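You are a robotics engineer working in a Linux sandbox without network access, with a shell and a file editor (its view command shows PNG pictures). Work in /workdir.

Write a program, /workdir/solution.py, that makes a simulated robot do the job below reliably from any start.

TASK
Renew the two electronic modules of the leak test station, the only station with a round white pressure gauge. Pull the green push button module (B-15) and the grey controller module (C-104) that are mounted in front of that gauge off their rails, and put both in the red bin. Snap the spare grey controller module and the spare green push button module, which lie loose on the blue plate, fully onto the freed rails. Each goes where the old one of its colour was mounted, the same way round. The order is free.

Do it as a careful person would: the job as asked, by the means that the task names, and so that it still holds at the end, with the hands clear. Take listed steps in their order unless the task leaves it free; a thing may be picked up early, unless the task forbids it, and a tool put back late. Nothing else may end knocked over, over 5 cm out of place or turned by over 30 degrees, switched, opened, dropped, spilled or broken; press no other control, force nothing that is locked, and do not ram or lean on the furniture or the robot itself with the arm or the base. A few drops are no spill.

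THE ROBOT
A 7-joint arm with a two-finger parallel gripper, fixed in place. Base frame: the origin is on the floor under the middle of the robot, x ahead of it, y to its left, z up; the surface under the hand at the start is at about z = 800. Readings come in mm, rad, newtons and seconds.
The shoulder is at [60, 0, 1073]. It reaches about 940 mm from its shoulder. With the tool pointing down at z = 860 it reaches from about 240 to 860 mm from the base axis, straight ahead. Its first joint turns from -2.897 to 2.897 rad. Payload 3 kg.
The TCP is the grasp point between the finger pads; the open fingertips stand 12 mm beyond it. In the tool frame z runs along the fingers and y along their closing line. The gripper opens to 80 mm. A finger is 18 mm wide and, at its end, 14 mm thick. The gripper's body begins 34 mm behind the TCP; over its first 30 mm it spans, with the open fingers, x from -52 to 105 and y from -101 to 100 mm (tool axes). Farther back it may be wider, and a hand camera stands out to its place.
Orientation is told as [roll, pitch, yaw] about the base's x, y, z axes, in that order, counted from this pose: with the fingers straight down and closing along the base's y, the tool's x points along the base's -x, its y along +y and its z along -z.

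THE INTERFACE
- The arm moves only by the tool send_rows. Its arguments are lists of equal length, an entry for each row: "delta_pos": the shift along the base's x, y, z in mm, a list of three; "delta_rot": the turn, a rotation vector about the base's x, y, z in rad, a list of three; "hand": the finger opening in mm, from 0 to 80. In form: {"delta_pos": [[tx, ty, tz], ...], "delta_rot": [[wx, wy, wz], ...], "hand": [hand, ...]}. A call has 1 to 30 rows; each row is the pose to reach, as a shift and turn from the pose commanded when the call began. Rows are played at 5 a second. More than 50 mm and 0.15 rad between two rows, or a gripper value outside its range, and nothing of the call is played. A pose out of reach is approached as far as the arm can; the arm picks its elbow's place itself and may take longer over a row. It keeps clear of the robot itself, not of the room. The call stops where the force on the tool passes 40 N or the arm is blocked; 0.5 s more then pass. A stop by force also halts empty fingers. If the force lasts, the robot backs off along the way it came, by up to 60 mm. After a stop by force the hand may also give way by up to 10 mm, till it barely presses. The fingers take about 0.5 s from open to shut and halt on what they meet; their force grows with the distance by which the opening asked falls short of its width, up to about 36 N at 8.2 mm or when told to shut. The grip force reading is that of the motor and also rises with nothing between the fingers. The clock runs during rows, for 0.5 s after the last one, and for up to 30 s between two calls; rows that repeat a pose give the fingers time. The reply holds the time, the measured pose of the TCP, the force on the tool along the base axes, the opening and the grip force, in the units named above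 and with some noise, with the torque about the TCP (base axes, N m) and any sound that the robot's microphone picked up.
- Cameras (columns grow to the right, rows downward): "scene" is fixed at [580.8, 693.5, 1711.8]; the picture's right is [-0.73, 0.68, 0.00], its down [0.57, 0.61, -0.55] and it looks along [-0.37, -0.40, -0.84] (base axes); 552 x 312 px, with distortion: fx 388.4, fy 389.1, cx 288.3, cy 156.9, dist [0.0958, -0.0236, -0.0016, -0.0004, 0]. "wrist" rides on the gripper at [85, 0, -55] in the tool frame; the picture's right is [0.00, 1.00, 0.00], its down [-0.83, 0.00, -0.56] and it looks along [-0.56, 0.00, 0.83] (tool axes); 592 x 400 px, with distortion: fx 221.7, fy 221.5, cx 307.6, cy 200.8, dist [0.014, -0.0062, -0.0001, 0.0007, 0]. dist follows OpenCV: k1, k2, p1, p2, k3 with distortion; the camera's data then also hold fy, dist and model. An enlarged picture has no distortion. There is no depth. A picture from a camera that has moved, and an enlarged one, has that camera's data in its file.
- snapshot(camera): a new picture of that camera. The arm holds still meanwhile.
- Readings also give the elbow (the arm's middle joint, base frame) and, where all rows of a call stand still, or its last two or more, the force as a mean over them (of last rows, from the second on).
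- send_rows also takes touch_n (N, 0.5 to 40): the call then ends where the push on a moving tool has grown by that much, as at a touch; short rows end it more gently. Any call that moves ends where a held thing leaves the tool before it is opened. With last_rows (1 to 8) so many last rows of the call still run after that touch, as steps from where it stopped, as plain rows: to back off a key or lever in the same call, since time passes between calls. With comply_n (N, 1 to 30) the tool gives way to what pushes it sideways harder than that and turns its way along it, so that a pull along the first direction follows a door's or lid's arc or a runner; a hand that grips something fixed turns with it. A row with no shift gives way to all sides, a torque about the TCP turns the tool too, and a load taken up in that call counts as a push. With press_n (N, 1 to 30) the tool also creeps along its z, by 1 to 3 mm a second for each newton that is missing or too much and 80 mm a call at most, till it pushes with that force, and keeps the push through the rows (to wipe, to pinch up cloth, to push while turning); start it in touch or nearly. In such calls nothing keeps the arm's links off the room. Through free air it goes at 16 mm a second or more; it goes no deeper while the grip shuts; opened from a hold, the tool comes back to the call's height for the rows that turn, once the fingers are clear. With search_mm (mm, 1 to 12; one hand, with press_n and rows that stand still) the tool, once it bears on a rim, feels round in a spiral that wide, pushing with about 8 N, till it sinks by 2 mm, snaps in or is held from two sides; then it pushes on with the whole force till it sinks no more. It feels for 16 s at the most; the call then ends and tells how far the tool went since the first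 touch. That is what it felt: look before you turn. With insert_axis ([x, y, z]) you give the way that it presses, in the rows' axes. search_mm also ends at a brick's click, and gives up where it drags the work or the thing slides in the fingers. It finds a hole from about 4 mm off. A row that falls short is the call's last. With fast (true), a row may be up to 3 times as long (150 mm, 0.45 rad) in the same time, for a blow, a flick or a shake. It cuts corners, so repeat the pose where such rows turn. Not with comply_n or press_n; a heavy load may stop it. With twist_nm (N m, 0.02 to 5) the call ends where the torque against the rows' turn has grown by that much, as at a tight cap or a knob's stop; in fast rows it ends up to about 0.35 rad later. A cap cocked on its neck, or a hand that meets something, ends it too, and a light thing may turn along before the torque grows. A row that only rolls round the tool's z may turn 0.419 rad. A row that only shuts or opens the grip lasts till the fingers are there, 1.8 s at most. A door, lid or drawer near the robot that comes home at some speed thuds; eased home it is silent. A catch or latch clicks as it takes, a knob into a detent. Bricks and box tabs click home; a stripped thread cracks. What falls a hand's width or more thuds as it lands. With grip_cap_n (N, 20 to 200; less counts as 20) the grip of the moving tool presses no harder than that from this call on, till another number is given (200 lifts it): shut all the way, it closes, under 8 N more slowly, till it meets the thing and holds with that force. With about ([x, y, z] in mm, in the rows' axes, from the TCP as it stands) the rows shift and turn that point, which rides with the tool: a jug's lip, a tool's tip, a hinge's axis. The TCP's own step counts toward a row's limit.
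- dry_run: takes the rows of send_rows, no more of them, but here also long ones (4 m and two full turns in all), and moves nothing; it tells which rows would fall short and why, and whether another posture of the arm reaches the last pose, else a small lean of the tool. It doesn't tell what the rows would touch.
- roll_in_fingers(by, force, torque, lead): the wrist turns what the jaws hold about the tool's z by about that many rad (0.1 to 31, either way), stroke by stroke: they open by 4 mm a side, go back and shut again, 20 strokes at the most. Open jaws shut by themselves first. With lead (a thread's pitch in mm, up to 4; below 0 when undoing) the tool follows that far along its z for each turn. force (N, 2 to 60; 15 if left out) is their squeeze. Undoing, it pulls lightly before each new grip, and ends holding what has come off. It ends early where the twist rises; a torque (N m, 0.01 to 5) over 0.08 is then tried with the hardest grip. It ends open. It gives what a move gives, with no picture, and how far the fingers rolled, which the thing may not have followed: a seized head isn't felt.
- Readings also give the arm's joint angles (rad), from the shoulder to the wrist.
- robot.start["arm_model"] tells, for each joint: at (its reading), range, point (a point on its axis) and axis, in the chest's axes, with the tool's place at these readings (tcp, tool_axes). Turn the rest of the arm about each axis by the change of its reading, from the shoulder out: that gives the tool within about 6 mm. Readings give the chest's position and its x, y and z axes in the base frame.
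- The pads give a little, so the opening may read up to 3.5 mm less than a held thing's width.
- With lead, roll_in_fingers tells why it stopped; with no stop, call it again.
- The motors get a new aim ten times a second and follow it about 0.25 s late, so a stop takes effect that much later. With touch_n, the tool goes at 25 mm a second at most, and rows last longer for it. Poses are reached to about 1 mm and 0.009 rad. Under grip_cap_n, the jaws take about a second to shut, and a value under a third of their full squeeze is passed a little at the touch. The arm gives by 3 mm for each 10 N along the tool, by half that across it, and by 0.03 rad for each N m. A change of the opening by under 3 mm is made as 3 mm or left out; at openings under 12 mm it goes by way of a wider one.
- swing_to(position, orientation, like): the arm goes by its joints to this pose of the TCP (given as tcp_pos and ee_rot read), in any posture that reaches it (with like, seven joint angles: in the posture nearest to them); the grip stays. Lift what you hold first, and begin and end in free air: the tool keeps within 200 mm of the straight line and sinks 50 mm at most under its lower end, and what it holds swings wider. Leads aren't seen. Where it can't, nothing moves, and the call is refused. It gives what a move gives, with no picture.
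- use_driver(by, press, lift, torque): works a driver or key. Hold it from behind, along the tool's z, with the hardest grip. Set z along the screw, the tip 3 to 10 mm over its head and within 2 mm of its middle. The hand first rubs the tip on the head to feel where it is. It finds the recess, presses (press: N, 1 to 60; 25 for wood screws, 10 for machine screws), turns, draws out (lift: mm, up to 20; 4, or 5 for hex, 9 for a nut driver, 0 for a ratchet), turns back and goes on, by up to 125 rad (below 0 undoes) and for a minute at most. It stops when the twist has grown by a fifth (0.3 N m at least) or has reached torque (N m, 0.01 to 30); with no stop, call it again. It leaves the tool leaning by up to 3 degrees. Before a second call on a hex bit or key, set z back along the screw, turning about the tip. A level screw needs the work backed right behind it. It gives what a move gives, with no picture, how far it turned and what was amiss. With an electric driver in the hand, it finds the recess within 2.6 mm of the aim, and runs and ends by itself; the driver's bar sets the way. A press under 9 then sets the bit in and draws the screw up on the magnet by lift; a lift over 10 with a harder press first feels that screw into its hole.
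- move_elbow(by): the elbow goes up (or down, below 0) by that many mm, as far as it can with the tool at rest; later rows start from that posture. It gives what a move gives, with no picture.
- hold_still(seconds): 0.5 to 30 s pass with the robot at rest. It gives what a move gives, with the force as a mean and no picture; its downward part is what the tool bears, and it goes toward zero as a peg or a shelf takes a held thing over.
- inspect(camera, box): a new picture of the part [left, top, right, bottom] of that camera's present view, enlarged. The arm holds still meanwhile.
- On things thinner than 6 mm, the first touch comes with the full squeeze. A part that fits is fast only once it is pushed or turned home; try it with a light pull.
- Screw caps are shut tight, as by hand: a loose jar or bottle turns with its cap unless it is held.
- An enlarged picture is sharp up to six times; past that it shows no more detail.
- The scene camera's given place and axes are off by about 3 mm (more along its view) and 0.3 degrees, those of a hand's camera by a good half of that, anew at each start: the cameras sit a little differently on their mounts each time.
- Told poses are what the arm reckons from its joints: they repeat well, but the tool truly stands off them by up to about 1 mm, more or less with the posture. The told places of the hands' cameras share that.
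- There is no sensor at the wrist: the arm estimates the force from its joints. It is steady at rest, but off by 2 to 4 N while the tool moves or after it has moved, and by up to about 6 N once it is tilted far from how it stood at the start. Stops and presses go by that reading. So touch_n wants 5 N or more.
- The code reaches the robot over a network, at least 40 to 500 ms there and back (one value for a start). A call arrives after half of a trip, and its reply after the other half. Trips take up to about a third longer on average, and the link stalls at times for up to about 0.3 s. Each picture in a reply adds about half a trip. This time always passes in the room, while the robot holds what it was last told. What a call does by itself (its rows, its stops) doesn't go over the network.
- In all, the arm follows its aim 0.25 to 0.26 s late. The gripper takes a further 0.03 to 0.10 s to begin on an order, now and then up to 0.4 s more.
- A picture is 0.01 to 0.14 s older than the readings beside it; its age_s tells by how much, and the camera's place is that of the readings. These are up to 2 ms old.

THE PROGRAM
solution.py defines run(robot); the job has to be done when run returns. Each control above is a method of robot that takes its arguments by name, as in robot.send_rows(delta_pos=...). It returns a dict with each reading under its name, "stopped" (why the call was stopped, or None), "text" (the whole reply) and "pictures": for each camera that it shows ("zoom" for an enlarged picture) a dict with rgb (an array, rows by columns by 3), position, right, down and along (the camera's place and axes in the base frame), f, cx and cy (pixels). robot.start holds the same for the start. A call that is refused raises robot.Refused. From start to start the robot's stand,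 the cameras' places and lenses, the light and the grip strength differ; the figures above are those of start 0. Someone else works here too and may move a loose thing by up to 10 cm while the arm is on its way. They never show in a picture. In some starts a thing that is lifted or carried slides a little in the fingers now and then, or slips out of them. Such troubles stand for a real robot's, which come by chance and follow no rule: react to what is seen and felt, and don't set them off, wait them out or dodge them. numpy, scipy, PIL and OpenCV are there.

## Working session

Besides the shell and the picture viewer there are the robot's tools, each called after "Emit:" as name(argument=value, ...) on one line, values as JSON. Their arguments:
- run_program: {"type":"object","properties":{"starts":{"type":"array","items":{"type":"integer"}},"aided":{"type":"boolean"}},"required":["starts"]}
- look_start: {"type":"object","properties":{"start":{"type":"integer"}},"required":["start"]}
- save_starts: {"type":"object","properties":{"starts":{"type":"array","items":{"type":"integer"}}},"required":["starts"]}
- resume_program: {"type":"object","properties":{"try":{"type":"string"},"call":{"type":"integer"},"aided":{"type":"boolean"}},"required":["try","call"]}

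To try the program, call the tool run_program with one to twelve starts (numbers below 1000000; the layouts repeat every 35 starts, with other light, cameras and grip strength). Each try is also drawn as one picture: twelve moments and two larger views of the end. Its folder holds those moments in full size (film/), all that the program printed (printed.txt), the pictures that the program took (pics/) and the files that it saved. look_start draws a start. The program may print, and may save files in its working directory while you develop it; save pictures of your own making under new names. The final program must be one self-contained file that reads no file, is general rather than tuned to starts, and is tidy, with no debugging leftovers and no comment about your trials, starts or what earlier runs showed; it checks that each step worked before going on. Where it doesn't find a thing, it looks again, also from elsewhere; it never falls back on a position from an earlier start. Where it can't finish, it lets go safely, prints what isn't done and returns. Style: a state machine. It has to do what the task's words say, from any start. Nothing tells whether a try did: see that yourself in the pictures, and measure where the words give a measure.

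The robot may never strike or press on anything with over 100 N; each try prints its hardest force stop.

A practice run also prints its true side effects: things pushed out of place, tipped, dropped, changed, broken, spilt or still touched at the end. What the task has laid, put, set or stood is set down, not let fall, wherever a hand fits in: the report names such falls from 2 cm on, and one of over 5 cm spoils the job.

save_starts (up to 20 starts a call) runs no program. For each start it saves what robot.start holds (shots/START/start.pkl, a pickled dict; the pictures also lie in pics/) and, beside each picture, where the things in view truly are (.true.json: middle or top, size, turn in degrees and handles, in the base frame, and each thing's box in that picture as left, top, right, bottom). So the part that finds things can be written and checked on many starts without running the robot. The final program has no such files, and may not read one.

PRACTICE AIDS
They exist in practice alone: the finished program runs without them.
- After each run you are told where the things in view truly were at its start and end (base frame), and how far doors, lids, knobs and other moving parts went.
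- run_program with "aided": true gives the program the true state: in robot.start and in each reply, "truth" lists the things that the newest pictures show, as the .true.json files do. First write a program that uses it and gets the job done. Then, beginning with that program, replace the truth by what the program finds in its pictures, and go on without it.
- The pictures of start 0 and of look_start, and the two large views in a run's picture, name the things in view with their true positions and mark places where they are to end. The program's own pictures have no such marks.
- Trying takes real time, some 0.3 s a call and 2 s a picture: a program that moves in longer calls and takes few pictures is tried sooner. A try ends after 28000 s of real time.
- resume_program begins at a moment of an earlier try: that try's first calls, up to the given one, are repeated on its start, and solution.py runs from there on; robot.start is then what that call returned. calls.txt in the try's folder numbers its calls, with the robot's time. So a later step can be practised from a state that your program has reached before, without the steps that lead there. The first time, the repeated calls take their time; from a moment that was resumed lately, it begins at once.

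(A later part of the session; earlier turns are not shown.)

```bash
cd /workdir/dev && cat p4_arm.py p5_plan.py
```

```text
# ---------------------------------------------------------------- arm

DOWN = np.diag([-1., 1., -1.])      # the tool's axes with the fingers down and the camera facing along x
OPEN = 80.
TOUCH = 7
WRIST_MIDDLE, WRIST_RANGE = .78, 2.7
ELBOW_ASIDE = .45                   # past this angle of the third joint the elbow is brought back up


class Dropped(Exception):
    """The held module has left the fingers."""


class Retry(Exception):
    """A step did not work out; its state starts again."""


def facing(yaw, lean=(0, 0, 0)):
    return turn(Z * yaw) @ turn(lean) @ DOWN


def wrist_angles(pose):
    """The hand's yaw, wound the way that the last joint allows, and its lean."""
    _, _, z, w = Rotation.from_matrix(pose.R @ DOWN).as_quat()
    middle = bearing(pose.p) + WRIST_MIDDLE
    yaw = middle + (2 * np.arctan2(z, w) - middle + np.pi) % (2 * np.pi) - np.pi
    return yaw, rotation_vector(turn(-Z * yaw) @ pose.R @ DOWN)


def wrist_allows(pose):
    return abs(wrist_angles(pose)[0] - bearing(pose.p) - WRIST_MIDDLE) < WRIST_RANGE


def backed(tool, distance):
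    return tool.shifted(-distance * tool.R[:, 2])


def path(waypoints, step):
    """Poses along straight lines through the waypoints, at most step mm apart."""
    poses = []
    for a, b in zip(waypoints, waypoints[1:]):
        (yaw_a, lean_a), (yaw_b, lean_b) = wrist_angles(a), wrist_angles(b)
        angle = abs(yaw_b - yaw_a) + np.linalg.norm(lean_b - lean_a)
        count = int(np.ceil(max(np.linalg.norm(b.p - a.p) / step, angle / .12)))
        poses += [Pose(facing(yaw_a + share * (yaw_b - yaw_a), lean_a + share * (lean_b - lean_a)),
                       a.p + share * (b.p - a.p)) for share in np.linspace(0, 1, count + 1)[1:]]
    return poses


class Arm:
    """The robot's moves and pictures, and what its fingers hold."""

    def __init__(self, robot):
        self.robot, self.reply = robot, robot.start
        self.opening = OPEN
        self.load = self.in_hand = self.load_width = None
        picture = robot.start['pictures']['wrist']
        place = Pose(np.c_[picture['right'], picture['down'], picture['along']], picture['position'])
        self.camera = View(picture, self.pose.inv @ place)      # in the tool's axes
        self.calibrated = self.heard_snap = False

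    @property
    def pose(self):
        return Pose(Rotation.from_euler('xyz', self.reply['ee_rot']).as_matrix() @ DOWN, self.reply['tcp_pos'])

    @property
    def width(self):
        return self.reply['gripper_width']

    @property
    def load_pose(self):
        return self.pose @ self.in_hand

    def rows(self, poses):
        start = self.pose
        return dict(delta_pos=[(pose.p - start.p).tolist() for pose in poses],
                    delta_rot=[rotation_vector(pose.R @ start.R.T).tolist() for pose in poses],
                    hand=[float(self.opening)] * len(poses))

    def send(self, poses, **guards):
        """Plays one call; tells whether it was stopped."""
        self.reply = self.robot.send_rows(**self.rows(poses), **guards)
        self.heard_snap |= 'snap' in self.reply['text']
        stopped = self.reply['stopped'] or ''
        if self.load and ('left the tool' in stopped or self.width < self.load_width - 4):
            raise Dropped
        return bool(stopped)

    def move(self, *goals, step=42, touch=None):
        """Goes through the goals; with touch, tells whether it met something that pushed back that hard."""
        poses = path([self.pose, *goals], step) + [goals[-1]]
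        length = 30 if touch else 18
        for first in range(0, len(poses), length):
            part = poses[first:first + length]
            if touch:
                if self.send(part, touch_n=touch):
                    return True
            elif self.send(part) or not self.pose.near(part[-1], 15, .1):
                raise Retry(self.reply['stopped'] or 'the hand fell short of its goal')
        return False

    def settle(self, goal):
        """Goes to a goal in free air as exactly as the arm can."""
        for _ in range(3):
            self.move(goal, step=15)
            if self.pose.near(goal, .25, .003):
                break

    def travel(self, goal, floor):
        """Goes up, across and down to the goal, crossing with the hand and its load above the floor."""
        def raised(tool):
            parts = [(hand(self.opening), tool)] + ([(self.load, tool @ self.in_hand)] if self.load else [])
            return tool.shifted(Z * max(0, *(floor - shape.bottom(pose) for shape, pose in parts)))

        if not self.pose.near(goal, 15, .15):
            self.move(raised(self.pose), raised(goal), goal)
        elif not self.pose.near(goal, 2, .02):
            self.move(goal)
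        if abs(self.reply['joint angles'][2]) > ELBOW_ASIDE:
            self.reply = self.robot.move_elbow(by=200)

    def ease_off(self):
        """Takes back a downward push that is still on."""
        for _ in range(4):
            push = self.reply['wrist_force'][2]
            if push > TOUCH:
                self.move(self.pose.shifted(Z * push / 3))

    def can_reach(self, *goals):
        poses = path([self.pose, *goals], 60)
        reply = self.robot.dry_run(**self.rows(poses[::-1 - len(poses) // 30][::-1]))
        return 'would fall short' not in reply

    def set_fingers(self, opening):
        self.opening = opening
        self.send([self.pose] * 4)

    def grip(self, shape, pose, width):
        """Closes on a shape of that width; tells whether it is held."""
        self.set_fingers(width - 11)
        if abs(self.width - width) > 4:
            return False
        self.load, self.in_hand, self.load_width = shape, self.pose.inv @ pose, self.width
        return True

    def release(self, opening=OPEN):
        self.load = None
        self.set_fingers(opening)

    def look(self, target=None, half=None, others=()):
        """A view from the hand camera, enlarged to half mm round the target if there is one."""
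        tool, camera = self.pose, self.camera
        if target is None:
            picture = self.robot.snapshot(camera='wrist')['pictures']['wrist']
        else:
            local = tool.inv(target)
            size = camera.size * np.clip(2 * half / abs(camera.scale(local)) / camera.size[1], 1 / 6, 1)
            low = np.clip(camera.project(local) - size / 2, 0, camera.size - size)
            picture = self.robot.inspect(camera='wrist', box=np.int32(np.r_[low, low + size]).tolist())
            picture = picture['pictures']['zoom']
        blockers = [(Shape(fingers(self.width) + [PALM], 50), tool), *others]
        return View(picture, tool @ camera.pose, blockers + ([(self.load, self.load_pose)] if self.load else []))

    def calibrate(self):
        """Finds from the fingers in its picture how far the camera sits off its given place."""
        view = self.look()
        view.pose, view.blockers = self.camera.pose, [(Shape([PALM], 50), Pose())]
        shape = Shape(fingers(self.width), 1)
        pose, quality = max((fit(shape, Pose(p=shift), [view], (3, 2, 1.3, 1, 1), SHIFTING)
                             for shift in itertools.product((-4, 0, 4), (-3, 0, 3), (-4, 0, 4))),
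                            key=lambda trial: trial[1])
        if quality > .48:
            self.camera.pose, self.calibrated = self.camera.pose.shifted(-pose.p), True

    def see_load(self):
        """Measures how the load sits between the pads; tells whether that could be seen."""
        tool, was = self.pose, self.load_pose
        view = self.look(was(self.load.middle), 65)
        view.blockers.pop()
        x, y, z = tool.R.T
        freedom = np.r_[SHIFTING, [[0, 0, 0, *y]]]
        pose, quality = fit(self.load, was, [view], (3, 2, 1.3, 1, 1), freedom)
        for along, down, swing in itertools.product((0, -5, 5), (0, 5, -4, 10), (0, -.12, .12)):
            if quality > SURE:
                break
            start = was.turned(swing * y, tool.p).shifted(along * x + down * z)
            trial = fit(self.load, start, [view], (5, 3, 2, 1.3, 1, 1), freedom)
            if trial[1] > quality + .03:
                pose, quality = trial
        if quality > SEEN:
            self.in_hand = tool.inv @ pose
        return quality > SEEN


# ---------------------------------------------------------------- planning

ACROSS = facing(np.pi / 2)      # the tool's axes on an upright module that is held by its front and back
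PAD = 3                         # from the TCP on to the middle of the pads
UPRIGHT = .45                   # the most that a module may lean and still be taken that way
RESTS = [turn(np.pi / 2 * axis) for axis in (0 * X, X, -X, Y, -Y, 2 * X)]
BODY = Shape([PALM] + WRIST + [box(WHITE, (-105, 105), (-105, 105), (-300, -185))], 6)
Pinch = namedtuple('Pinch', 'axis width spots')
Grasp = namedtuple('Grasp', 'cost tool in_hand width')      # tool: in the module's axes
Push = namedtuple('Push', 'tool shift')


def yawed(rotations, count):
    return [turn(Z * 2 * np.pi * k / count) @ R for R in rotations for k in range(count)]


def tilt(R):
    """How far a thing with these axes is from standing upright."""
    return np.arccos(np.clip(R[2, 2], -1, 1))


def nearest_rest(R):
    """The way of lying on a face that a thing with these axes is nearest to."""
    return min(RESTS, key=lambda rest: tilt(R @ rest.T))


def lean_of(R):
    return np.pi - tilt(R)


def opening_for(width):
    return min(OPEN, width + 20)


class Kind:
    """One kind of module: its model, how it can be held, and where it is mounted."""

    def __init__(self, name, shape, hold, pinches):
        self.name, self.shape, self.pinches = name, shape, pinches
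        self.mounting_grasp = Grasp(-1, Pose(ACROSS, hold), Pose(ACROSS, hold).inv, pinches[0].width)
        self.mount = None

    def grasps(self, pose):
        """The ways of taking such a module from above as it lies, plainest first."""
        square = [self.mounting_grasp] if tilt(pose.R) < UPRIGHT else []
        down = -pose.R[2]
        for pinch in self.pinches:
            if abs(down[pinch.axis]) > .65:
                continue
            for spot, side, lean in itertools.product(pinch.spots, (1, -1), np.linspace(-.96, .96, 13)):
                y = side * np.eye(3)[pinch.axis]
                z = turn(lean * y) @ unit(down - y * (down @ y))
                tool = Pose(np.c_[np.cross(y, z), y, z], spot - PAD * z)
                cost = abs(lean) + level_distance(pose(spot), pose(self.shape.middle)) / 50 + (pinch.width < 50)
                square.append(Grasp(cost, tool, tool.inv, pinch.width))
        found = []
        for cost, tool, in_hand, width in square:
            x, y, z = tool.R.T
            level = np.clip(-np.arctan2(down @ y, down @ z), -.2, .2)
            found += [Grasp(cost + 4 * abs(roll - level), tool.turned(roll * x, tool(PAD * Z)), in_hand, width)
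                      for roll in (level, -.18, -.09, .09, .18)]
        return sorted(found, key=lambda grasp: grasp.cost)

    def suits(self, grasp):
        """Whether the open fingers pass the module, and nothing but the pads touches it in this grasp."""
        held, tips = [(self.shape, grasp.in_hand)], Shape(fingers(opening_for(grasp.width)), 4)
        return (clearance(BODY, Pose(), held) > 4
                and clearance(Shape(fingers(grasp.width + 3), 4), Pose(), held) > 0
                and all(clearance(tips, backed(grasp.tool, back), [(self.shape, Pose())]) > 1 for back in (0, 15, 30)))


def kinds():
    return [Kind('push button module', BUTTON_MODULE, (0, -10, 28),
                 [Pinch(0, 71, [(0, y, 23) for y in (-26, -13, 0, 13, 26)]),
                  Pinch(0, 46.5, [(0, y, -2) for y in (-18, 18)]),
                  Pinch(1, 71.5, [(24, 0, 45)]),
                  Pinch(2, 43.5, [(24, 20, 21.7)]),
                  Pinch(2, 33, [(-26.5, 0, 16.5)])]),
            Kind('controller module', CONTROLLER, (0, 0, 66),
                 [Pinch(0, 64, [(0, y, z) for y in (-19, 0, 19) for z in (12, 45, 63)]),
                  Pinch(1, 69.5, [(x, 0, z) for x in (-16, 0, 16) for z in (21, 42, 63)])])]


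class Module:
    """An old module or a spare: where it is, and how far it has got."""

    def __init__(self, kind, old):
        self.kind, self.shape, self.old = kind, kind.shape, old
        self.name = f'{"old" if old else "spare"} {kind.name}'
        self.pose = None
        self.loose, self.done = not old, False
        self.failed_tools = []      # tool poses in which it could not be gripped, pushed or set down

    @property
    def middle(self):
        return self.pose(self.shape.middle)

    def untried(self, tool):
        return not any(tool.near(failed, 12, .3) for failed in self.failed_tools)


def hand_fits(tool, width, obstacles):
    """Whether the open hand can come to this pose along its fingers."""
    tips = Shape(fingers(opening_for(width)), 4)
    return wrist_allows(tool) and all(clearance(shape, backed(tool, back), obstacles) > 4
                                      for back in (0, 30, 70) for shape in (tips, BODY))


def release_poses(shape, in_hand, width, contents):
    """Tool poses, in the bin's axes, from which the load can be let go in it: low and level ones first.

    Places near the low front come first as well, which leaves room for the next thing behind.
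    """
    walls = Shape(BIN.parts[1:], 4)
    obstacles = [(walls, Pose()), *contents]
    tips = Shape(fingers(opening_for(width)), 4)
    choices = []
    for yaw, pitch, roll in itertools.product((0, np.pi), np.arange(6) * .11, np.arange(-3, 4) * .11):
        R = facing(yaw, (roll, pitch, 0))
        tipped = tilt(R @ in_hand.R @ nearest_rest(R @ in_hand.R).T)
        choices += [(tipped + .2 * lean_of(R) + yaw / 100 + lift / 25 + abs(x) / 400 - y / 300,
                     R @ in_hand.R, np.array([x, y, BIN_FLOOR + lift]))
                    for x in np.arange(-18, 19, 9) for y in np.arange(-64, 65, 8) for lift in (0, 10, 20, 35)]
    for _, R, spot in sorted(choices, key=lambda choice: choice[0]):
        pose = shape.stood(R, spot)
        tool = pose @ in_hand.inv
        if all(clearance(part, place.shifted(Z * rise), obstacles) > 4.5
               for rise in (0, 30, 60, 90) for part, place in ((BODY, tool), (tips, tool), (shape, pose))):
            yield tool


def regrasps(kind, grasps, spots, obstacles):
    """(grasp, pose) pairs that lay a spare down nearer to upright and to its mount's heading, best first."""
    choices = []
    for R in [kind.mount.R @ R for R in yawed(RESTS, 4)]:
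        unready = 4 * (1 - R[2, 2]) + 1.5 * abs(R[2, 0]) + .3 * (1 - R[:, 0] @ kind.mount.R[:, 0])
        for grasp in grasps:
            axes = R @ grasp.in_hand.R.T
            if lean_of(axes) < 1 and abs(axes[2, 1]) < .2:
                cost = unready + .5 * max(grasp.cost, 0) + .5 * lean_of(axes) ** 2
                choices += [(cost + .1 * rank, grasp, R, spot) for rank, spot in enumerate(spots)]
    for _, grasp, R, spot in sorted(choices, key=lambda choice: choice[0]):
        pose = kind.shape.stood(R, spot)
        if hand_fits(pose @ grasp.in_hand.inv, grasp.width, obstacles):
            yield grasp, pose


def pushes(module, room, obstacles):
    """Ways of sliding a module with the sides of the fingers to where there is more room, best first."""
    shape, pose, middle = module.shape, module.pose, module.middle
    itself, tips = [(shape, pose)], Shape(fingers(opening_for(0)), 4)

    def gain(shift):
        return room(middle + shift) - room(middle) - .15 * np.linalg.norm(shift)

    shifts = [max((length * R[:, 0] for length in (40, 80, 140, 220)), key=gain) for R in yawed(RESTS[:1], 16)]
    for shift in sorted((shift for shift in shifts if gain(shift) > 5), key=gain, reverse=True):
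        way = np.linspace(0, 1, 2 + int(np.linalg.norm(shift) / 30))[:, None] * shift
        if any(clearance(shape, pose.shifted(step + 6 * Z), obstacles) < 0 for step in way[1:]):
            continue
        for height, lean, R in itertools.product((22, 34, 46, 56), (0, -.35, .35), yawed(RESTS[:1], 4)):
            tool = Pose(R @ facing(bearing(shift), lean * Y), at_level(middle, shape.bottom(pose) + height))
            if clearance(tips, tool, itself) > -2:
                continue
            while clearance(tips, tool, itself) < 4.5:
                tool = tool.shifted(-3 * unit(shift))
            if (module.untried(tool) and hand_fits(tool, 0, obstacles + itself) and clearance(BODY, tool, itself) > 7
                    and all(hand_fits(tool.shifted(step), 0, obstacles) for step in way[1:])):
                yield Push(tool, shift)
```

```bash
cd /workdir/dev && cat p6_job.py
```

```text
# ---------------------------------------------------------------- the job

PLATE_Z = 800.
TABLE_GAP = 30          # from the plate's far edge to the stations' table
CARRY = 78              # height above the mounts at which a module clears its neighbours and the bin
RIM = 4.7               # a module that stays higher than this above its seat stands on the rail
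HOME = 1.6              # one that stays higher than this has not snapped on
STRAY = 170             # a module on the table that is farther than this from a lost one is another station's
AMPLE_ROOM = 135
NUDGES = [(0, 0), (0, -.9), (0, .9), (.9, 0), (-.9, 0), (0, -1.8), (0, 1.8),
          (.9, -1), (-.9, -1), (.9, 1), (-.9, 1), (1.8, 0), (-1.8, 0)]
MOST_VISITS = 12


class Stuck(Exception):
    """The job cannot be finished."""


def tiles(centre, rings, heights):
    steps = TILE * np.arange(-rings, rings + 1)
    return [np.array([centre[0] + x, centre[1] + y, z]) for x in steps for y in steps for z in heights
            if np.hypot(x, y) <= TILE * (rings + .5)]


def vantage(target, yaw, height):
    """A tool pose from which the camera sees the target well clear of the fingers."""
    ahead = turn(Z * yaw) @ X
    return Pose(facing(yaw), target + Z * height - ahead * max(0, .5 * height - 58))


class Job:
    """A state machine: each state is a method that returns the next one."""

    def __init__(self, robot):
        self.arm = Arm(robot)
        self.modules = [Module(kind, old) for kind in kinds() for old in (True, False)]
        self.module = None      # the one that is being worked on
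        self.bench = None       # between the two mounts, with their axes
        self.plate = None       # its extent along the bench's x and y
        self.bin = None
        self.grasp = self.lay_at = self.push = None

    def run(self):
        state, visits = self.find_station, Counter()
        try:
            while state:
                visits[state, self.module] += 1
                if visits[state, self.module] > MOST_VISITS:
                    raise Stuck(f'{state.__name__} keeps failing')
                try:
                    state = state()
                except Dropped:
                    print(f'The {self.module.name} slipped out of the fingers.')
                    self.module.pose, self.arm.load = self.arm.load_pose, None
                    state = self.find_lost
                except (Retry, self.arm.robot.Refused) as reason:
                    print(f'{state.__name__}: {reason}')
        except Exception as reason:
            print(f'Giving up: {reason}.')
        self.finish()

    # ------------------------------------------------------------ states

    def find_station(self):
        """Finds the gauge and the two modules that are mounted in front of it."""
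        gauge = self.find_gauge()

        def in_front(pose):
            behind, aside, _ = pose.inv(gauge)
            return 0 < behind < 320 and abs(aside) < 190 and pose.p[2] > PLATE_Z + 25

        outward = bearing(gauge)
        centre = at_level(gauge - 170 * turn(Z * outward) @ X, PLATE_Z + 90)
        vantages = [vantage(centre, outward + swing, height) for swing, height in ((0, 340), (-.4, 400), (.5, 340))]
        spots = tiles(centre, 1, PLATE_Z + np.array([45, 85, 125]))
        olds = [module for module in self.modules if module.old]
        for module in olds:
            module.kind.mount = module.pose = self.find_standing(module.shape, vantages, spots, in_front)
            if not module.pose:
                raise Stuck(f'the {module.name} was not found in front of the gauge')
        self.bench = Pose(olds[0].pose.R, np.mean([module.pose.p for module in olds], 0))
        return self.find_loose_things

    def find_loose_things(self):
        """Finds the blue plate, and the bin and the spares on it."""
        for place in self.overviews:
            self.go_to_look(place)
            points = self.bench.inv(plate_points(self.arm.look(), PLATE_Z))
            if len(points) > 3000:
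                self.plate = np.percentile(points[:, :2], [.3, 99.7], axis=0).T
                break
        else:
            raise Stuck('the blue plate was not found')
        self.track_bin()
        for module in self.modules:
            if not module.old:
                module.pose = self.find_on_plate(module, self.overviews, self.plate_tiles)
                if not module.pose:
                    raise Stuck(f'the {module.name} was not found')
        return self.choose_task

    def choose_task(self):
        """Chooses the first module that the hand can take, or else one to push to where it can."""
        due = [module for module in self.modules if not module.done]
        for (plan, state), module in itertools.product(
                ((self.plan_grasp, self.approach), (self.plan_push, self.push_clear)), due):
            self.module = module
            if (module.old or self.rail_is_free()) and plan():
                return state
        if due:
            raise Stuck(f'the {due[0].name} lies where the hand cannot take it')
        return None

    def approach(self):
        """Comes down towards the module in two steps, and measures anew after each how it lies."""
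        arm, module = self.arm, self.module
        planned = module.pose
        arm.opening = opening_for(self.grasp.width)
        arm.travel(self.grasping(90), self.floor)
        for near in (False, True):
            if near and arm.move(self.grasping(45), step=5, touch=TOUCH):
                return self.back_off
            if not self.follow(module):
                return self.find_lost
            if not module.pose.near(planned, 15, .2):
                return self.choose_task
        return self.grip

    def grip(self):
        """Goes round the module and closes the fingers on it."""
        arm, module, tool = self.arm, self.module, self.grasping(0)
        arm.settle(self.grasping(45))
        if arm.move(tool, step=4, touch=TOUCH) and not arm.pose.near(tool, 3, .05):
            return self.back_off
        arm.move(tool)
        if not arm.grip(module.shape, tool @ self.grasp.in_hand, self.grasp.width):
            return self.back_off
        module.failed_tools.clear()
        return self.lift

    def back_off(self):
        """Withdraws from a grasp that has failed."""
        arm = self.arm
        arm.release(opening_for(self.grasp.width))
        arm.move(backed(arm.pose, 50), step=10)
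        self.module.failed_tools.append(self.grasping(0))
        self.look_over()
        return self.choose_task if self.follow(self.module) else self.find_lost

    def push_clear(self):
        """Slides a module that is hemmed in to where there is more room."""
        arm, module, (tool, shift) = self.arm, self.module, self.push
        module.failed_tools.append(tool)
        arm.opening = opening_for(0)
        arm.travel(backed(tool, 70), self.floor)
        if not arm.move(tool, step=4, touch=TOUCH):
            arm.move(tool.shifted(shift + 6 * unit(shift)), step=4, touch=2 * TOUCH)
            arm.move(arm.pose.shifted(-6 * unit(shift)))
            module.pose = module.pose.shifted(arm.pose.p - tool.p)
        arm.move(backed(arm.pose, 70), step=5, touch=2 * TOUCH)
        return self.find_lost

    def lift(self):
        """Pulls the module slowly straight up until it is free."""
        arm, module = self.arm, self.module
        if arm.see_load() and not module.loose:
            module.kind.mount = Pose(turn(Z * bearing(module.pose.R[:, 0])), arm.load_pose.p)
        module.loose = True
        arm.move(arm.pose.shifted(Z * 16), step=2)
        if arm.load_pose.p[2] < module.pose.p[2] + 10:
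            raise Retry('the module did not come off')
        if module.old:
            return self.bin_old
        return self.lay_spare if self.lay_at else self.seat_spare

    def bin_old(self):
        """Carries the old module to the bin and sets it down there."""
        arm, module = self.arm, self.module
        self.leave_station()
        for _ in range(6):
            in_hand, bin_was = arm.in_hand, self.bin
            release = self.choose_release()
            above = release.shifted(Z * (self.floor - module.shape.bottom(release @ in_hand)))
            arm.travel(above, self.floor)
            arm.see_load()
            self.track_bin()
            if arm.in_hand.near(in_hand, 2.5, .05) and self.bin.near(bin_was, 12, .1):
                break
        else:
            raise Retry('the bin or the module keeps moving')
        arm.travel(above, self.floor)
        if not self.set_down(self.bin @ bin_was.inv @ release):
            raise Retry('something is in the way')
        self.let_go(Z)
        return self.check_bin

    def check_bin(self):
        """Makes sure that the old module lies in the bin, and notes where."""
        module = self.module
        spot = at_level(module.middle, self.bin.p[2] + BIN_FLOOR)
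        across = self.bin.R[:, 0] * np.sign(self.bin.R[:, 0] @ self.bench.R[:, 0])
        above = Pose(facing(bearing(across)), spot + 60 * across + Z * 270)
        pose = self.find_standing(module.shape, [above], [spot], lambda pose: self.in_bin(pose(module.shape.middle)),
                                  self.others(module), nearest_rest(module.pose.R))
        if not pose:
            return self.find_lost
        module.pose, module.done = pose, True
        return self.choose_task

    def seat_spare(self):
        """Brings the spare over its rail, feels for the seat and snaps it on."""
        arm, kind = self.arm, self.module.kind

        def seat(height, nudge=(0, 0)):
            return kind.mount.shifted(kind.mount.R @ [*nudge, height]) @ arm.in_hand.inv

        def well_held():
            return arm.see_load() and arm.in_hand.inv.near(kind.mounting_grasp.tool, 8, .14)

        arm.travel(seat(CARRY), self.floor)
        if not well_held():
            return self.park_spare
        arm.settle(seat(CARRY))
        if arm.move(seat(9), step=5, touch=TOUCH):
            raise Retry('something is in the way of the spare')
        for nudge in NUDGES:
            if not well_held():
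                break
            arm.heard_snap = False
            arm.settle(seat(7.5, nudge))
            arm.move(seat(-5, nudge), step=.8, touch=12)
            if self.above_seat < RIM and self.push_home():
                self.let_go(Z)
                return self.check_seat
            arm.move(arm.pose.shifted(Z * (9 - self.above_seat)), step=2)
        return self.park_spare

    def check_seat(self):
        """Makes sure by eye that the spare stands as the old module stood."""
        module, mount = self.module, self.module.kind.mount
        self.arm.travel(backed(mount @ module.kind.mounting_grasp.tool, 90), self.floor)
        if not self.follow(module):
            return self.find_lost
        module.done = module.pose.near(mount, 3, .04) and module.pose.p[2] < mount.p[2] + HOME
        return self.choose_task

    def park_spare(self):
        """Chooses where to set the held spare back on the plate, to take it afresh."""
        arm, module = self.arm, self.module
        for spot in self.free_spots():
            self.lay_at = module.shape.stood((self.lay_at or module.kind.mount).R, spot)
            tool = self.lay_at @ arm.in_hand.inv
            if module.untried(tool) and hand_fits(tool, arm.load_width, self.obstacles()):
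                return self.lay_spare
        raise Stuck('there is no room on the plate')

    def lay_spare(self):
        """Sets the held spare down at the place chosen for it."""
        arm = self.arm
        self.leave_station()
        arm.travel(self.lay_at.shifted(Z * 30) @ arm.in_hand.inv, self.floor + 20)
        arm.see_load()
        if not self.set_down(self.lay_at @ arm.in_hand.inv):
            return self.park_spare
        self.let_go(-arm.pose.R[:, 2])
        return self.choose_task

    def find_lost(self):
        """Finds the module that has slipped out of the fingers or is not where it was."""
        module = self.module
        self.empty_hand()
        self.look_over()
        self.find_fallen(module)
        module.done = module.old and self.in_bin(module.middle)
        return self.choose_task

    def finish(self):
        """Leaves the hand empty and clear of everything, and tells what is not done."""
        arm = self.arm
        with suppress(Exception):
            if arm.load:
                self.leave_station()
                arm.travel(Pose(arm.pose.R, at_level(self.free_spots()[0], arm.pose.p[2])), self.floor)
        with suppress(Retry, arm.robot.Refused):
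            self.empty_hand()
            if self.bench:
                arm.travel(self.overviews[0], self.floor)
        for module in self.modules:
            if not module.done:
                print(f'Not done: the {module.name} is not {"in the bin" if module.old else "on its rail"}.')
        if all(module.done for module in self.modules):
            print('Both modules are renewed.')

    # ------------------------------------------------------------ what is known

    @property
    def outward(self):
        return bearing(self.bench.R[:, 0])

    @property
    def floor(self):
        """The height above which the hand and its load may travel."""
        return (self.bench.p[2] if self.bench else PLATE_Z + 150) + CARRY + (0 if self.arm.load else 25)

    @property
    def overviews(self):
        """Tool poses from which the plate is seen."""
        return [Pose(facing(self.outward), self.bench([x, y, 360]))
                for x, y in ((-300, -100), (-330, -350), (-300, 100))]

    @property
    def plate_tiles(self):
        near, far = self.plate[0]
        spots = [at_level(self.bench([x, y, 0]), PLATE_Z)
                 for x in np.arange(near + 40, far, .9 * TILE) for y in np.arange(-700, 400, TILE)]
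        return [spot for spot in spots if np.hypot(*spot[:2]) < 750]

    @property
    def binned(self):
        return [module for module in self.modules if module.old and module.done]

    @property
    def above_seat(self):
        return self.arm.load_pose.p[2] - self.module.kind.mount.p[2]

    def beyond_plate(self, point):
        return self.bench.inv(point)[0] - self.plate[0, 1]

    def in_bin(self, point):
        x, y, z = self.bin.inv(point)
        return abs(x) < 65 and abs(y) < 105 and z < 115

    def others(self, but):
        """The bin and the known modules but one, as (shape, pose) pairs."""
        return [(BIN, self.bin)] + [(module.shape, module.pose) for module in self.modules
                                    if module.pose and module is not but]

    def unclaimed(self, module, pose):
        """Whether a module that is seen in this pose is not known to be another one."""
        return all(np.linalg.norm(pose(module.shape.middle) - other.middle) > 40
                   for other in self.modules if other.pose and other is not module)

    def obstacles(self):
        fixed = furniture(self.plate[0, 1] + TABLE_GAP, PLATE_Z - self.bench.p[2])
        return [(fixed, self.bench)] + self.others(self.module)

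    def room(self, spot):
        """How much room the hand has round a place on the plate."""
        (near, far), (right, left) = self.plate
        x, y, _ = self.bench.inv(spot)
        if self.in_bin(spot) or not 330 < np.hypot(*spot[:2]) < 650:
            return 0
        points = np.concatenate([pose(shape.points) for shape, pose in self.others(self.module)])
        return min(np.linalg.norm(points[:, :2] - spot[:2], axis=1).min(), far + TABLE_GAP - x,
                   2 * (x - near), 2 * (y - right), 2 * (left - y), AMPLE_ROOM)

    def free_spots(self):
        """Places on the plate with room round them, near the station if that can be."""
        (_, far), (right, left) = self.plate
        spots = [at_level(self.bench([x, y, 0]), PLATE_Z)
                 for x in (far - 150, far - 110) for y in np.arange(right, left, 40)]
        return sorted(spots, key=lambda spot: .1 * level_distance(spot, self.bench.p) - self.room(spot))[:8]

    def rail_is_free(self):
        return clearance(self.module.shape, self.module.kind.mount, self.others(self.module)) > 3

    # ------------------------------------------------------------ looking

    def go_to_look(self, place):
        """Takes the camera to a vantage, or as near to it as the arm gets."""
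        with suppress(Retry):
            self.arm.travel(place, self.floor)
        if not self.arm.calibrated:
            self.arm.calibrate()

    def find_gauge(self):
        """Looks round the robot for the round white dial."""
        arm = self.arm
        start = bearing(arm.pose.p)
        for (radius, height), swing in itertools.product(((380, 1280), (300, 1340)), (0, -.55, .55, -1.1, 1.1)):
            azimuth = np.clip(start + swing, -.7, 1.8)
            self.go_to_look(Pose(facing(azimuth, -.3 * Y), turn(Z * azimuth) @ [radius, 0, height]))
            for dial in dials(arm.look())[:4]:
                for _, place, marked in dials(arm.look(dial.place, 50)):
                    if marked and np.linalg.norm(place - dial.place) < 150 and np.hypot(*place[:2]) > 500:
                        return place
        raise Stuck('the white gauge was not found')

    def confirm(self, shape, pose, freedom, others):
        """Fits a shape in an enlarged picture; gives its pose and the share of edges matched."""
        view = self.arm.look(pose(shape.middle), 1.3 * shape.radius, others)
        unit_reach = max(1, shape.radius / 60, view.scale(pose(shape.middle)) * 2.2)
        return max((fit(shape, pose, [view], unit_reach * np.array(reaches), freedom)
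                    for reaches in ((2.5, 1.5, 1, 1), (8, 6, 4, 2.5, 1.5, 1, 1))), key=lambda trial: trial[1])

    def follow(self, module):
        """Measures a module's pose anew; tells whether it was seen about where it had been."""
        pose, quality = self.confirm(module.shape, module.pose, ANY_WAY, self.others(module))
        if quality > SEEN:
            module.pose = pose
        return quality > SEEN

    def find_standing(self, shape, vantages, spots, wanted, others=(), rest=RESTS[0]):
        """Looks from one vantage after another for a thing that stands on a known face; gives its pose or None."""
        arm = self.arm
        centre = np.mean(spots, 0)
        half = max(level_distance(spot, centre) for spot in spots) + TILE / 2 + shape.radius
        for place in vantages:
            self.go_to_look(place)
            guesses = search(shape, arm.look(centre, half, others), spots, yawed([rest], 24), upright=True)
            trials = []
            for guess in list(filter(wanted, guesses))[:4]:
                pose, quality = self.confirm(shape, guess, STANDING, others)
                if quality > SEEN and wanted(pose):
                    trials.append((quality, pose))
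                    if quality > SURE - .1:
                        break
            if trials:
                return max(trials, key=lambda trial: trial[0])[1]
        return None

    def find_on_plate(self, module, vantages, spots):
        """The pose in which a module stands on the plate, or None."""
        def wanted(pose):
            return abs(pose.p[2] - PLATE_Z) < 30 and not self.in_bin(pose.p) and self.unclaimed(module, pose)

        return self.find_standing(module.shape, vantages, spots, wanted, [(BIN, self.bin)])

    def track_bin(self):
        """Measures the bin where it was last seen, or else searches the plate for it."""
        contents = [(module.shape, module.pose) for module in self.binned]
        pose, quality = self.confirm(BIN, self.bin, STANDING, contents) if self.bin else (None, 0)
        if quality < SEEN:
            pose = self.find_standing(BIN, self.overviews, self.plate_tiles, lambda pose: abs(pose.p[2] - PLATE_Z) < 30)
        if not pose:
            raise Stuck('the red bin was not found')
        for module in self.binned:
            module.pose = pose @ self.bin.inv @ module.pose
        self.bin = pose

    def look_over(self):
        """Brings the bin and the loose modules that are not being worked on up to date."""
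        self.go_to_look(self.overviews[0])
        self.track_bin()
        for module in self.modules:
            if module.loose and not module.done and module is not self.module and not self.follow(module):
                pose = self.find_on_plate(module, self.overviews[:1], tiles(module.middle, 0, [PLATE_Z]))
                if pose:
                    module.pose = pose
                else:
                    self.find_fallen(module)
                    self.go_to_look(self.overviews[0])

    def find_fallen(self, module):
        """Looks for a module, which may lie on any face, in ever wider rings round where it was last."""
        arm, shape, others = self.arm, module.shape, self.others(module)
        centre = at_level(module.middle, self.bench.p[2])

        def wanted(pose):
            middle = pose(shape.middle)
            return (PLATE_Z - 25 < shape.bottom(pose) < self.floor and self.unclaimed(module, pose)
                    and (self.beyond_plate(middle) < TABLE_GAP or level_distance(middle, centre) < STRAY))

        def resting_spots(centre, rings):
            return ([spot for spot in tiles(centre, rings, [PLATE_Z]) if self.beyond_plate(spot) < TILE / 2]
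                    + [spot for spot in tiles(centre, rings, self.bench.p[2:]) if self.beyond_plate(spot) > -TILE / 2])

        examined = []
        for rings, swing in ((1, 0), (1, .9), (2, -.4), (3, .4)):
            self.go_to_look(vantage(centre, self.outward + swing, 230 + 50 * rings))
            view = arm.look(centre, TILE * (rings + 1), others)
            guesses = search(shape, view, resting_spots(centre, rings), yawed(RESTS, 16), upright=False)
            for guess in list(filter(wanted, guesses))[:6]:
                middle = guess(shape.middle)
                if all(level_distance(middle, place) > 45 for place in examined):
                    examined.append(middle)
                    pose = self.examine(shape, middle, resting_spots(middle, 0), others)
                    if pose and wanted(pose):
                        module.pose = pose
                        return
        raise Stuck(f'the {module.name} was not found again')

    def examine(self, shape, middle, spots, others):
        """Finds from two close views how a shape lies at a place; None if it is not there."""
        views = []
        for swing in (-.5, 1.):
            self.go_to_look(vantage(at_level(middle, self.bench.p[2]), self.outward + swing, 190))
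            views.append(self.arm.look(middle, 105, others))
        leaning = [turn(angle * axis) @ R for R in RESTS for axis in (X, Y) for angle in (-.6, .6)]
        for rotations in (yawed(RESTS, 20), yawed(leaning, 16)):
            starts = [pose for view in views for pose in search(shape, view, spots, rotations, upright=False)[:8]]
            pose, quality = max((fit(shape, start, views, (10, 7, 5, 3, 2, 1.5, 1.3, 1.3)) for start in starts),
                                key=lambda trial: trial[1], default=(None, 0))
            if quality > SEEN:
                return pose
        return None

    # ------------------------------------------------------------ planning

    def grasping(self, back):
        """The tool pose of the chosen grasp, so far back along the fingers."""
        return backed(self.module.pose @ self.grasp.tool, back)

    def plan_grasp(self):
        """Chooses a grasp, and for a spare that cannot be mounted in it a pose to lay it in; tells if there is one."""
        module, kind, obstacles = self.module, self.module.kind, self.obstacles()

        def has_room(grasp):
            tool = module.pose @ grasp.tool
            return module.untried(tool) and hand_fits(tool, grasp.width, obstacles) and kind.suits(grasp)

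        self.grasp, self.lay_at = kind.mounting_grasp, None
        if not module.loose or module.pose.near(kind.mount, 4, .05) and not module.failed_tools:
            return True
        for self.grasp in kind.grasps(module.pose):
            if (module.old or self.grasp.in_hand is kind.mounting_grasp.in_hand) and has_room(self.grasp):
                if self.arm.can_reach(self.grasping(90), self.grasping(0)):
                    return True
        if not module.old:
            grasps = list(filter(has_room, kind.grasps(module.pose)))
            for self.grasp, self.lay_at in itertools.islice(regrasps(kind, grasps, self.free_spots(), obstacles), 60):
                tools = self.grasping(0), self.lay_at @ self.grasp.in_hand.inv
                if self.arm.can_reach(*[tool.shifted(Z * z) for tool in tools for z in (150, 0, 150)]):
                    return True
        return False

    def plan_push(self):
        """Chooses a push for a module that lies on the plate; tells if there is one."""
        if self.beyond_plate(self.module.middle) < TABLE_GAP and not self.in_bin(self.module.middle):
            for self.push in itertools.islice(pushes(self.module, self.room, self.obstacles()), 40):
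                tool, shift = self.push
                if self.arm.can_reach(backed(tool, 150), tool, tool.shifted(shift)):
                    return True
        return False

    def choose_release(self):
        arm = self.arm
        contents = [(module.shape, self.bin.inv @ module.pose) for module in self.binned]
        for tool in itertools.islice(release_poses(arm.load, arm.in_hand, arm.load_width, contents), 200):
            tool = self.bin @ tool
            if self.module.untried(tool) and wrist_allows(tool) and arm.can_reach(tool.shifted(Z * 150), tool):
                return tool
        raise Stuck('there is no room in the bin')

    # ------------------------------------------------------------ handling

    def leave_station(self):
        """Lifts the load clear and, if it is among the mounts, draws it out towards the robot."""
        arm = self.arm
        up = arm.pose.shifted(Z * max(0, self.floor - arm.load.bottom(arm.load_pose)))
        out = np.clip(self.bench.inv(up.p)[0] + 60, 0, 60)
        arm.move(up, up.shifted(-out * self.bench.R[:, 0]), step=25)

    def set_down(self, tool):
        """Lowers the load straight to the tool pose, and on until it is borne; tells whether it got there."""
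        arm = self.arm
        arm.settle(Pose(tool.R, at_level(tool.p, arm.pose.p[2])))
        if not arm.move(tool.shifted(Z * 8), step=5, touch=TOUCH):
            arm.move(tool.shifted(-Z * 40), step=1.8, touch=TOUCH)
        if arm.pose.p[2] < tool.p[2] + 12:
            return True
        self.module.failed_tools.append(tool)
        arm.move(arm.pose.shifted(Z * 40), step=10)
        return False

    def let_go(self, away):
        """Opens the hand, notes where that leaves the module, and draws the hand away."""
        arm = self.arm
        self.module.pose = arm.load_pose
        arm.release(opening_for(arm.load_width))
        arm.move(arm.pose.shifted(50 * away), step=5, touch=2 * TOUCH)

    def push_home(self):
        """Pushes the spare down on its rail; tells whether it went home and holds against a light pull."""
        arm = self.arm
        for force in (21, 27):
            arm.move(arm.pose.shifted(-Z * (5 + force / 2)), step=.65, touch=force)
            arm.ease_off()
            arm.see_load()
            allowance = HOME if arm.heard_snap else HOME / 2
            if self.above_seat < allowance:
                arm.move(arm.pose.shifted(Z * 4), step=.4, touch=6)
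                if self.above_seat < allowance:
                    return True
        return False

    def empty_hand(self):
        """Sets down whatever the fingers still hold, opens them and lifts the hand."""
        arm = self.arm
        arm.load = None
        arm.set_fingers(arm.opening)
        if arm.width > arm.opening + 2.5:
            arm.move(Pose(arm.pose.R, at_level(arm.pose.p, PLATE_Z)), step=4, touch=TOUCH)
        arm.release()
        arm.move(backed(arm.pose, 40), step=10)


def run(robot):
    Job(robot).run()
```

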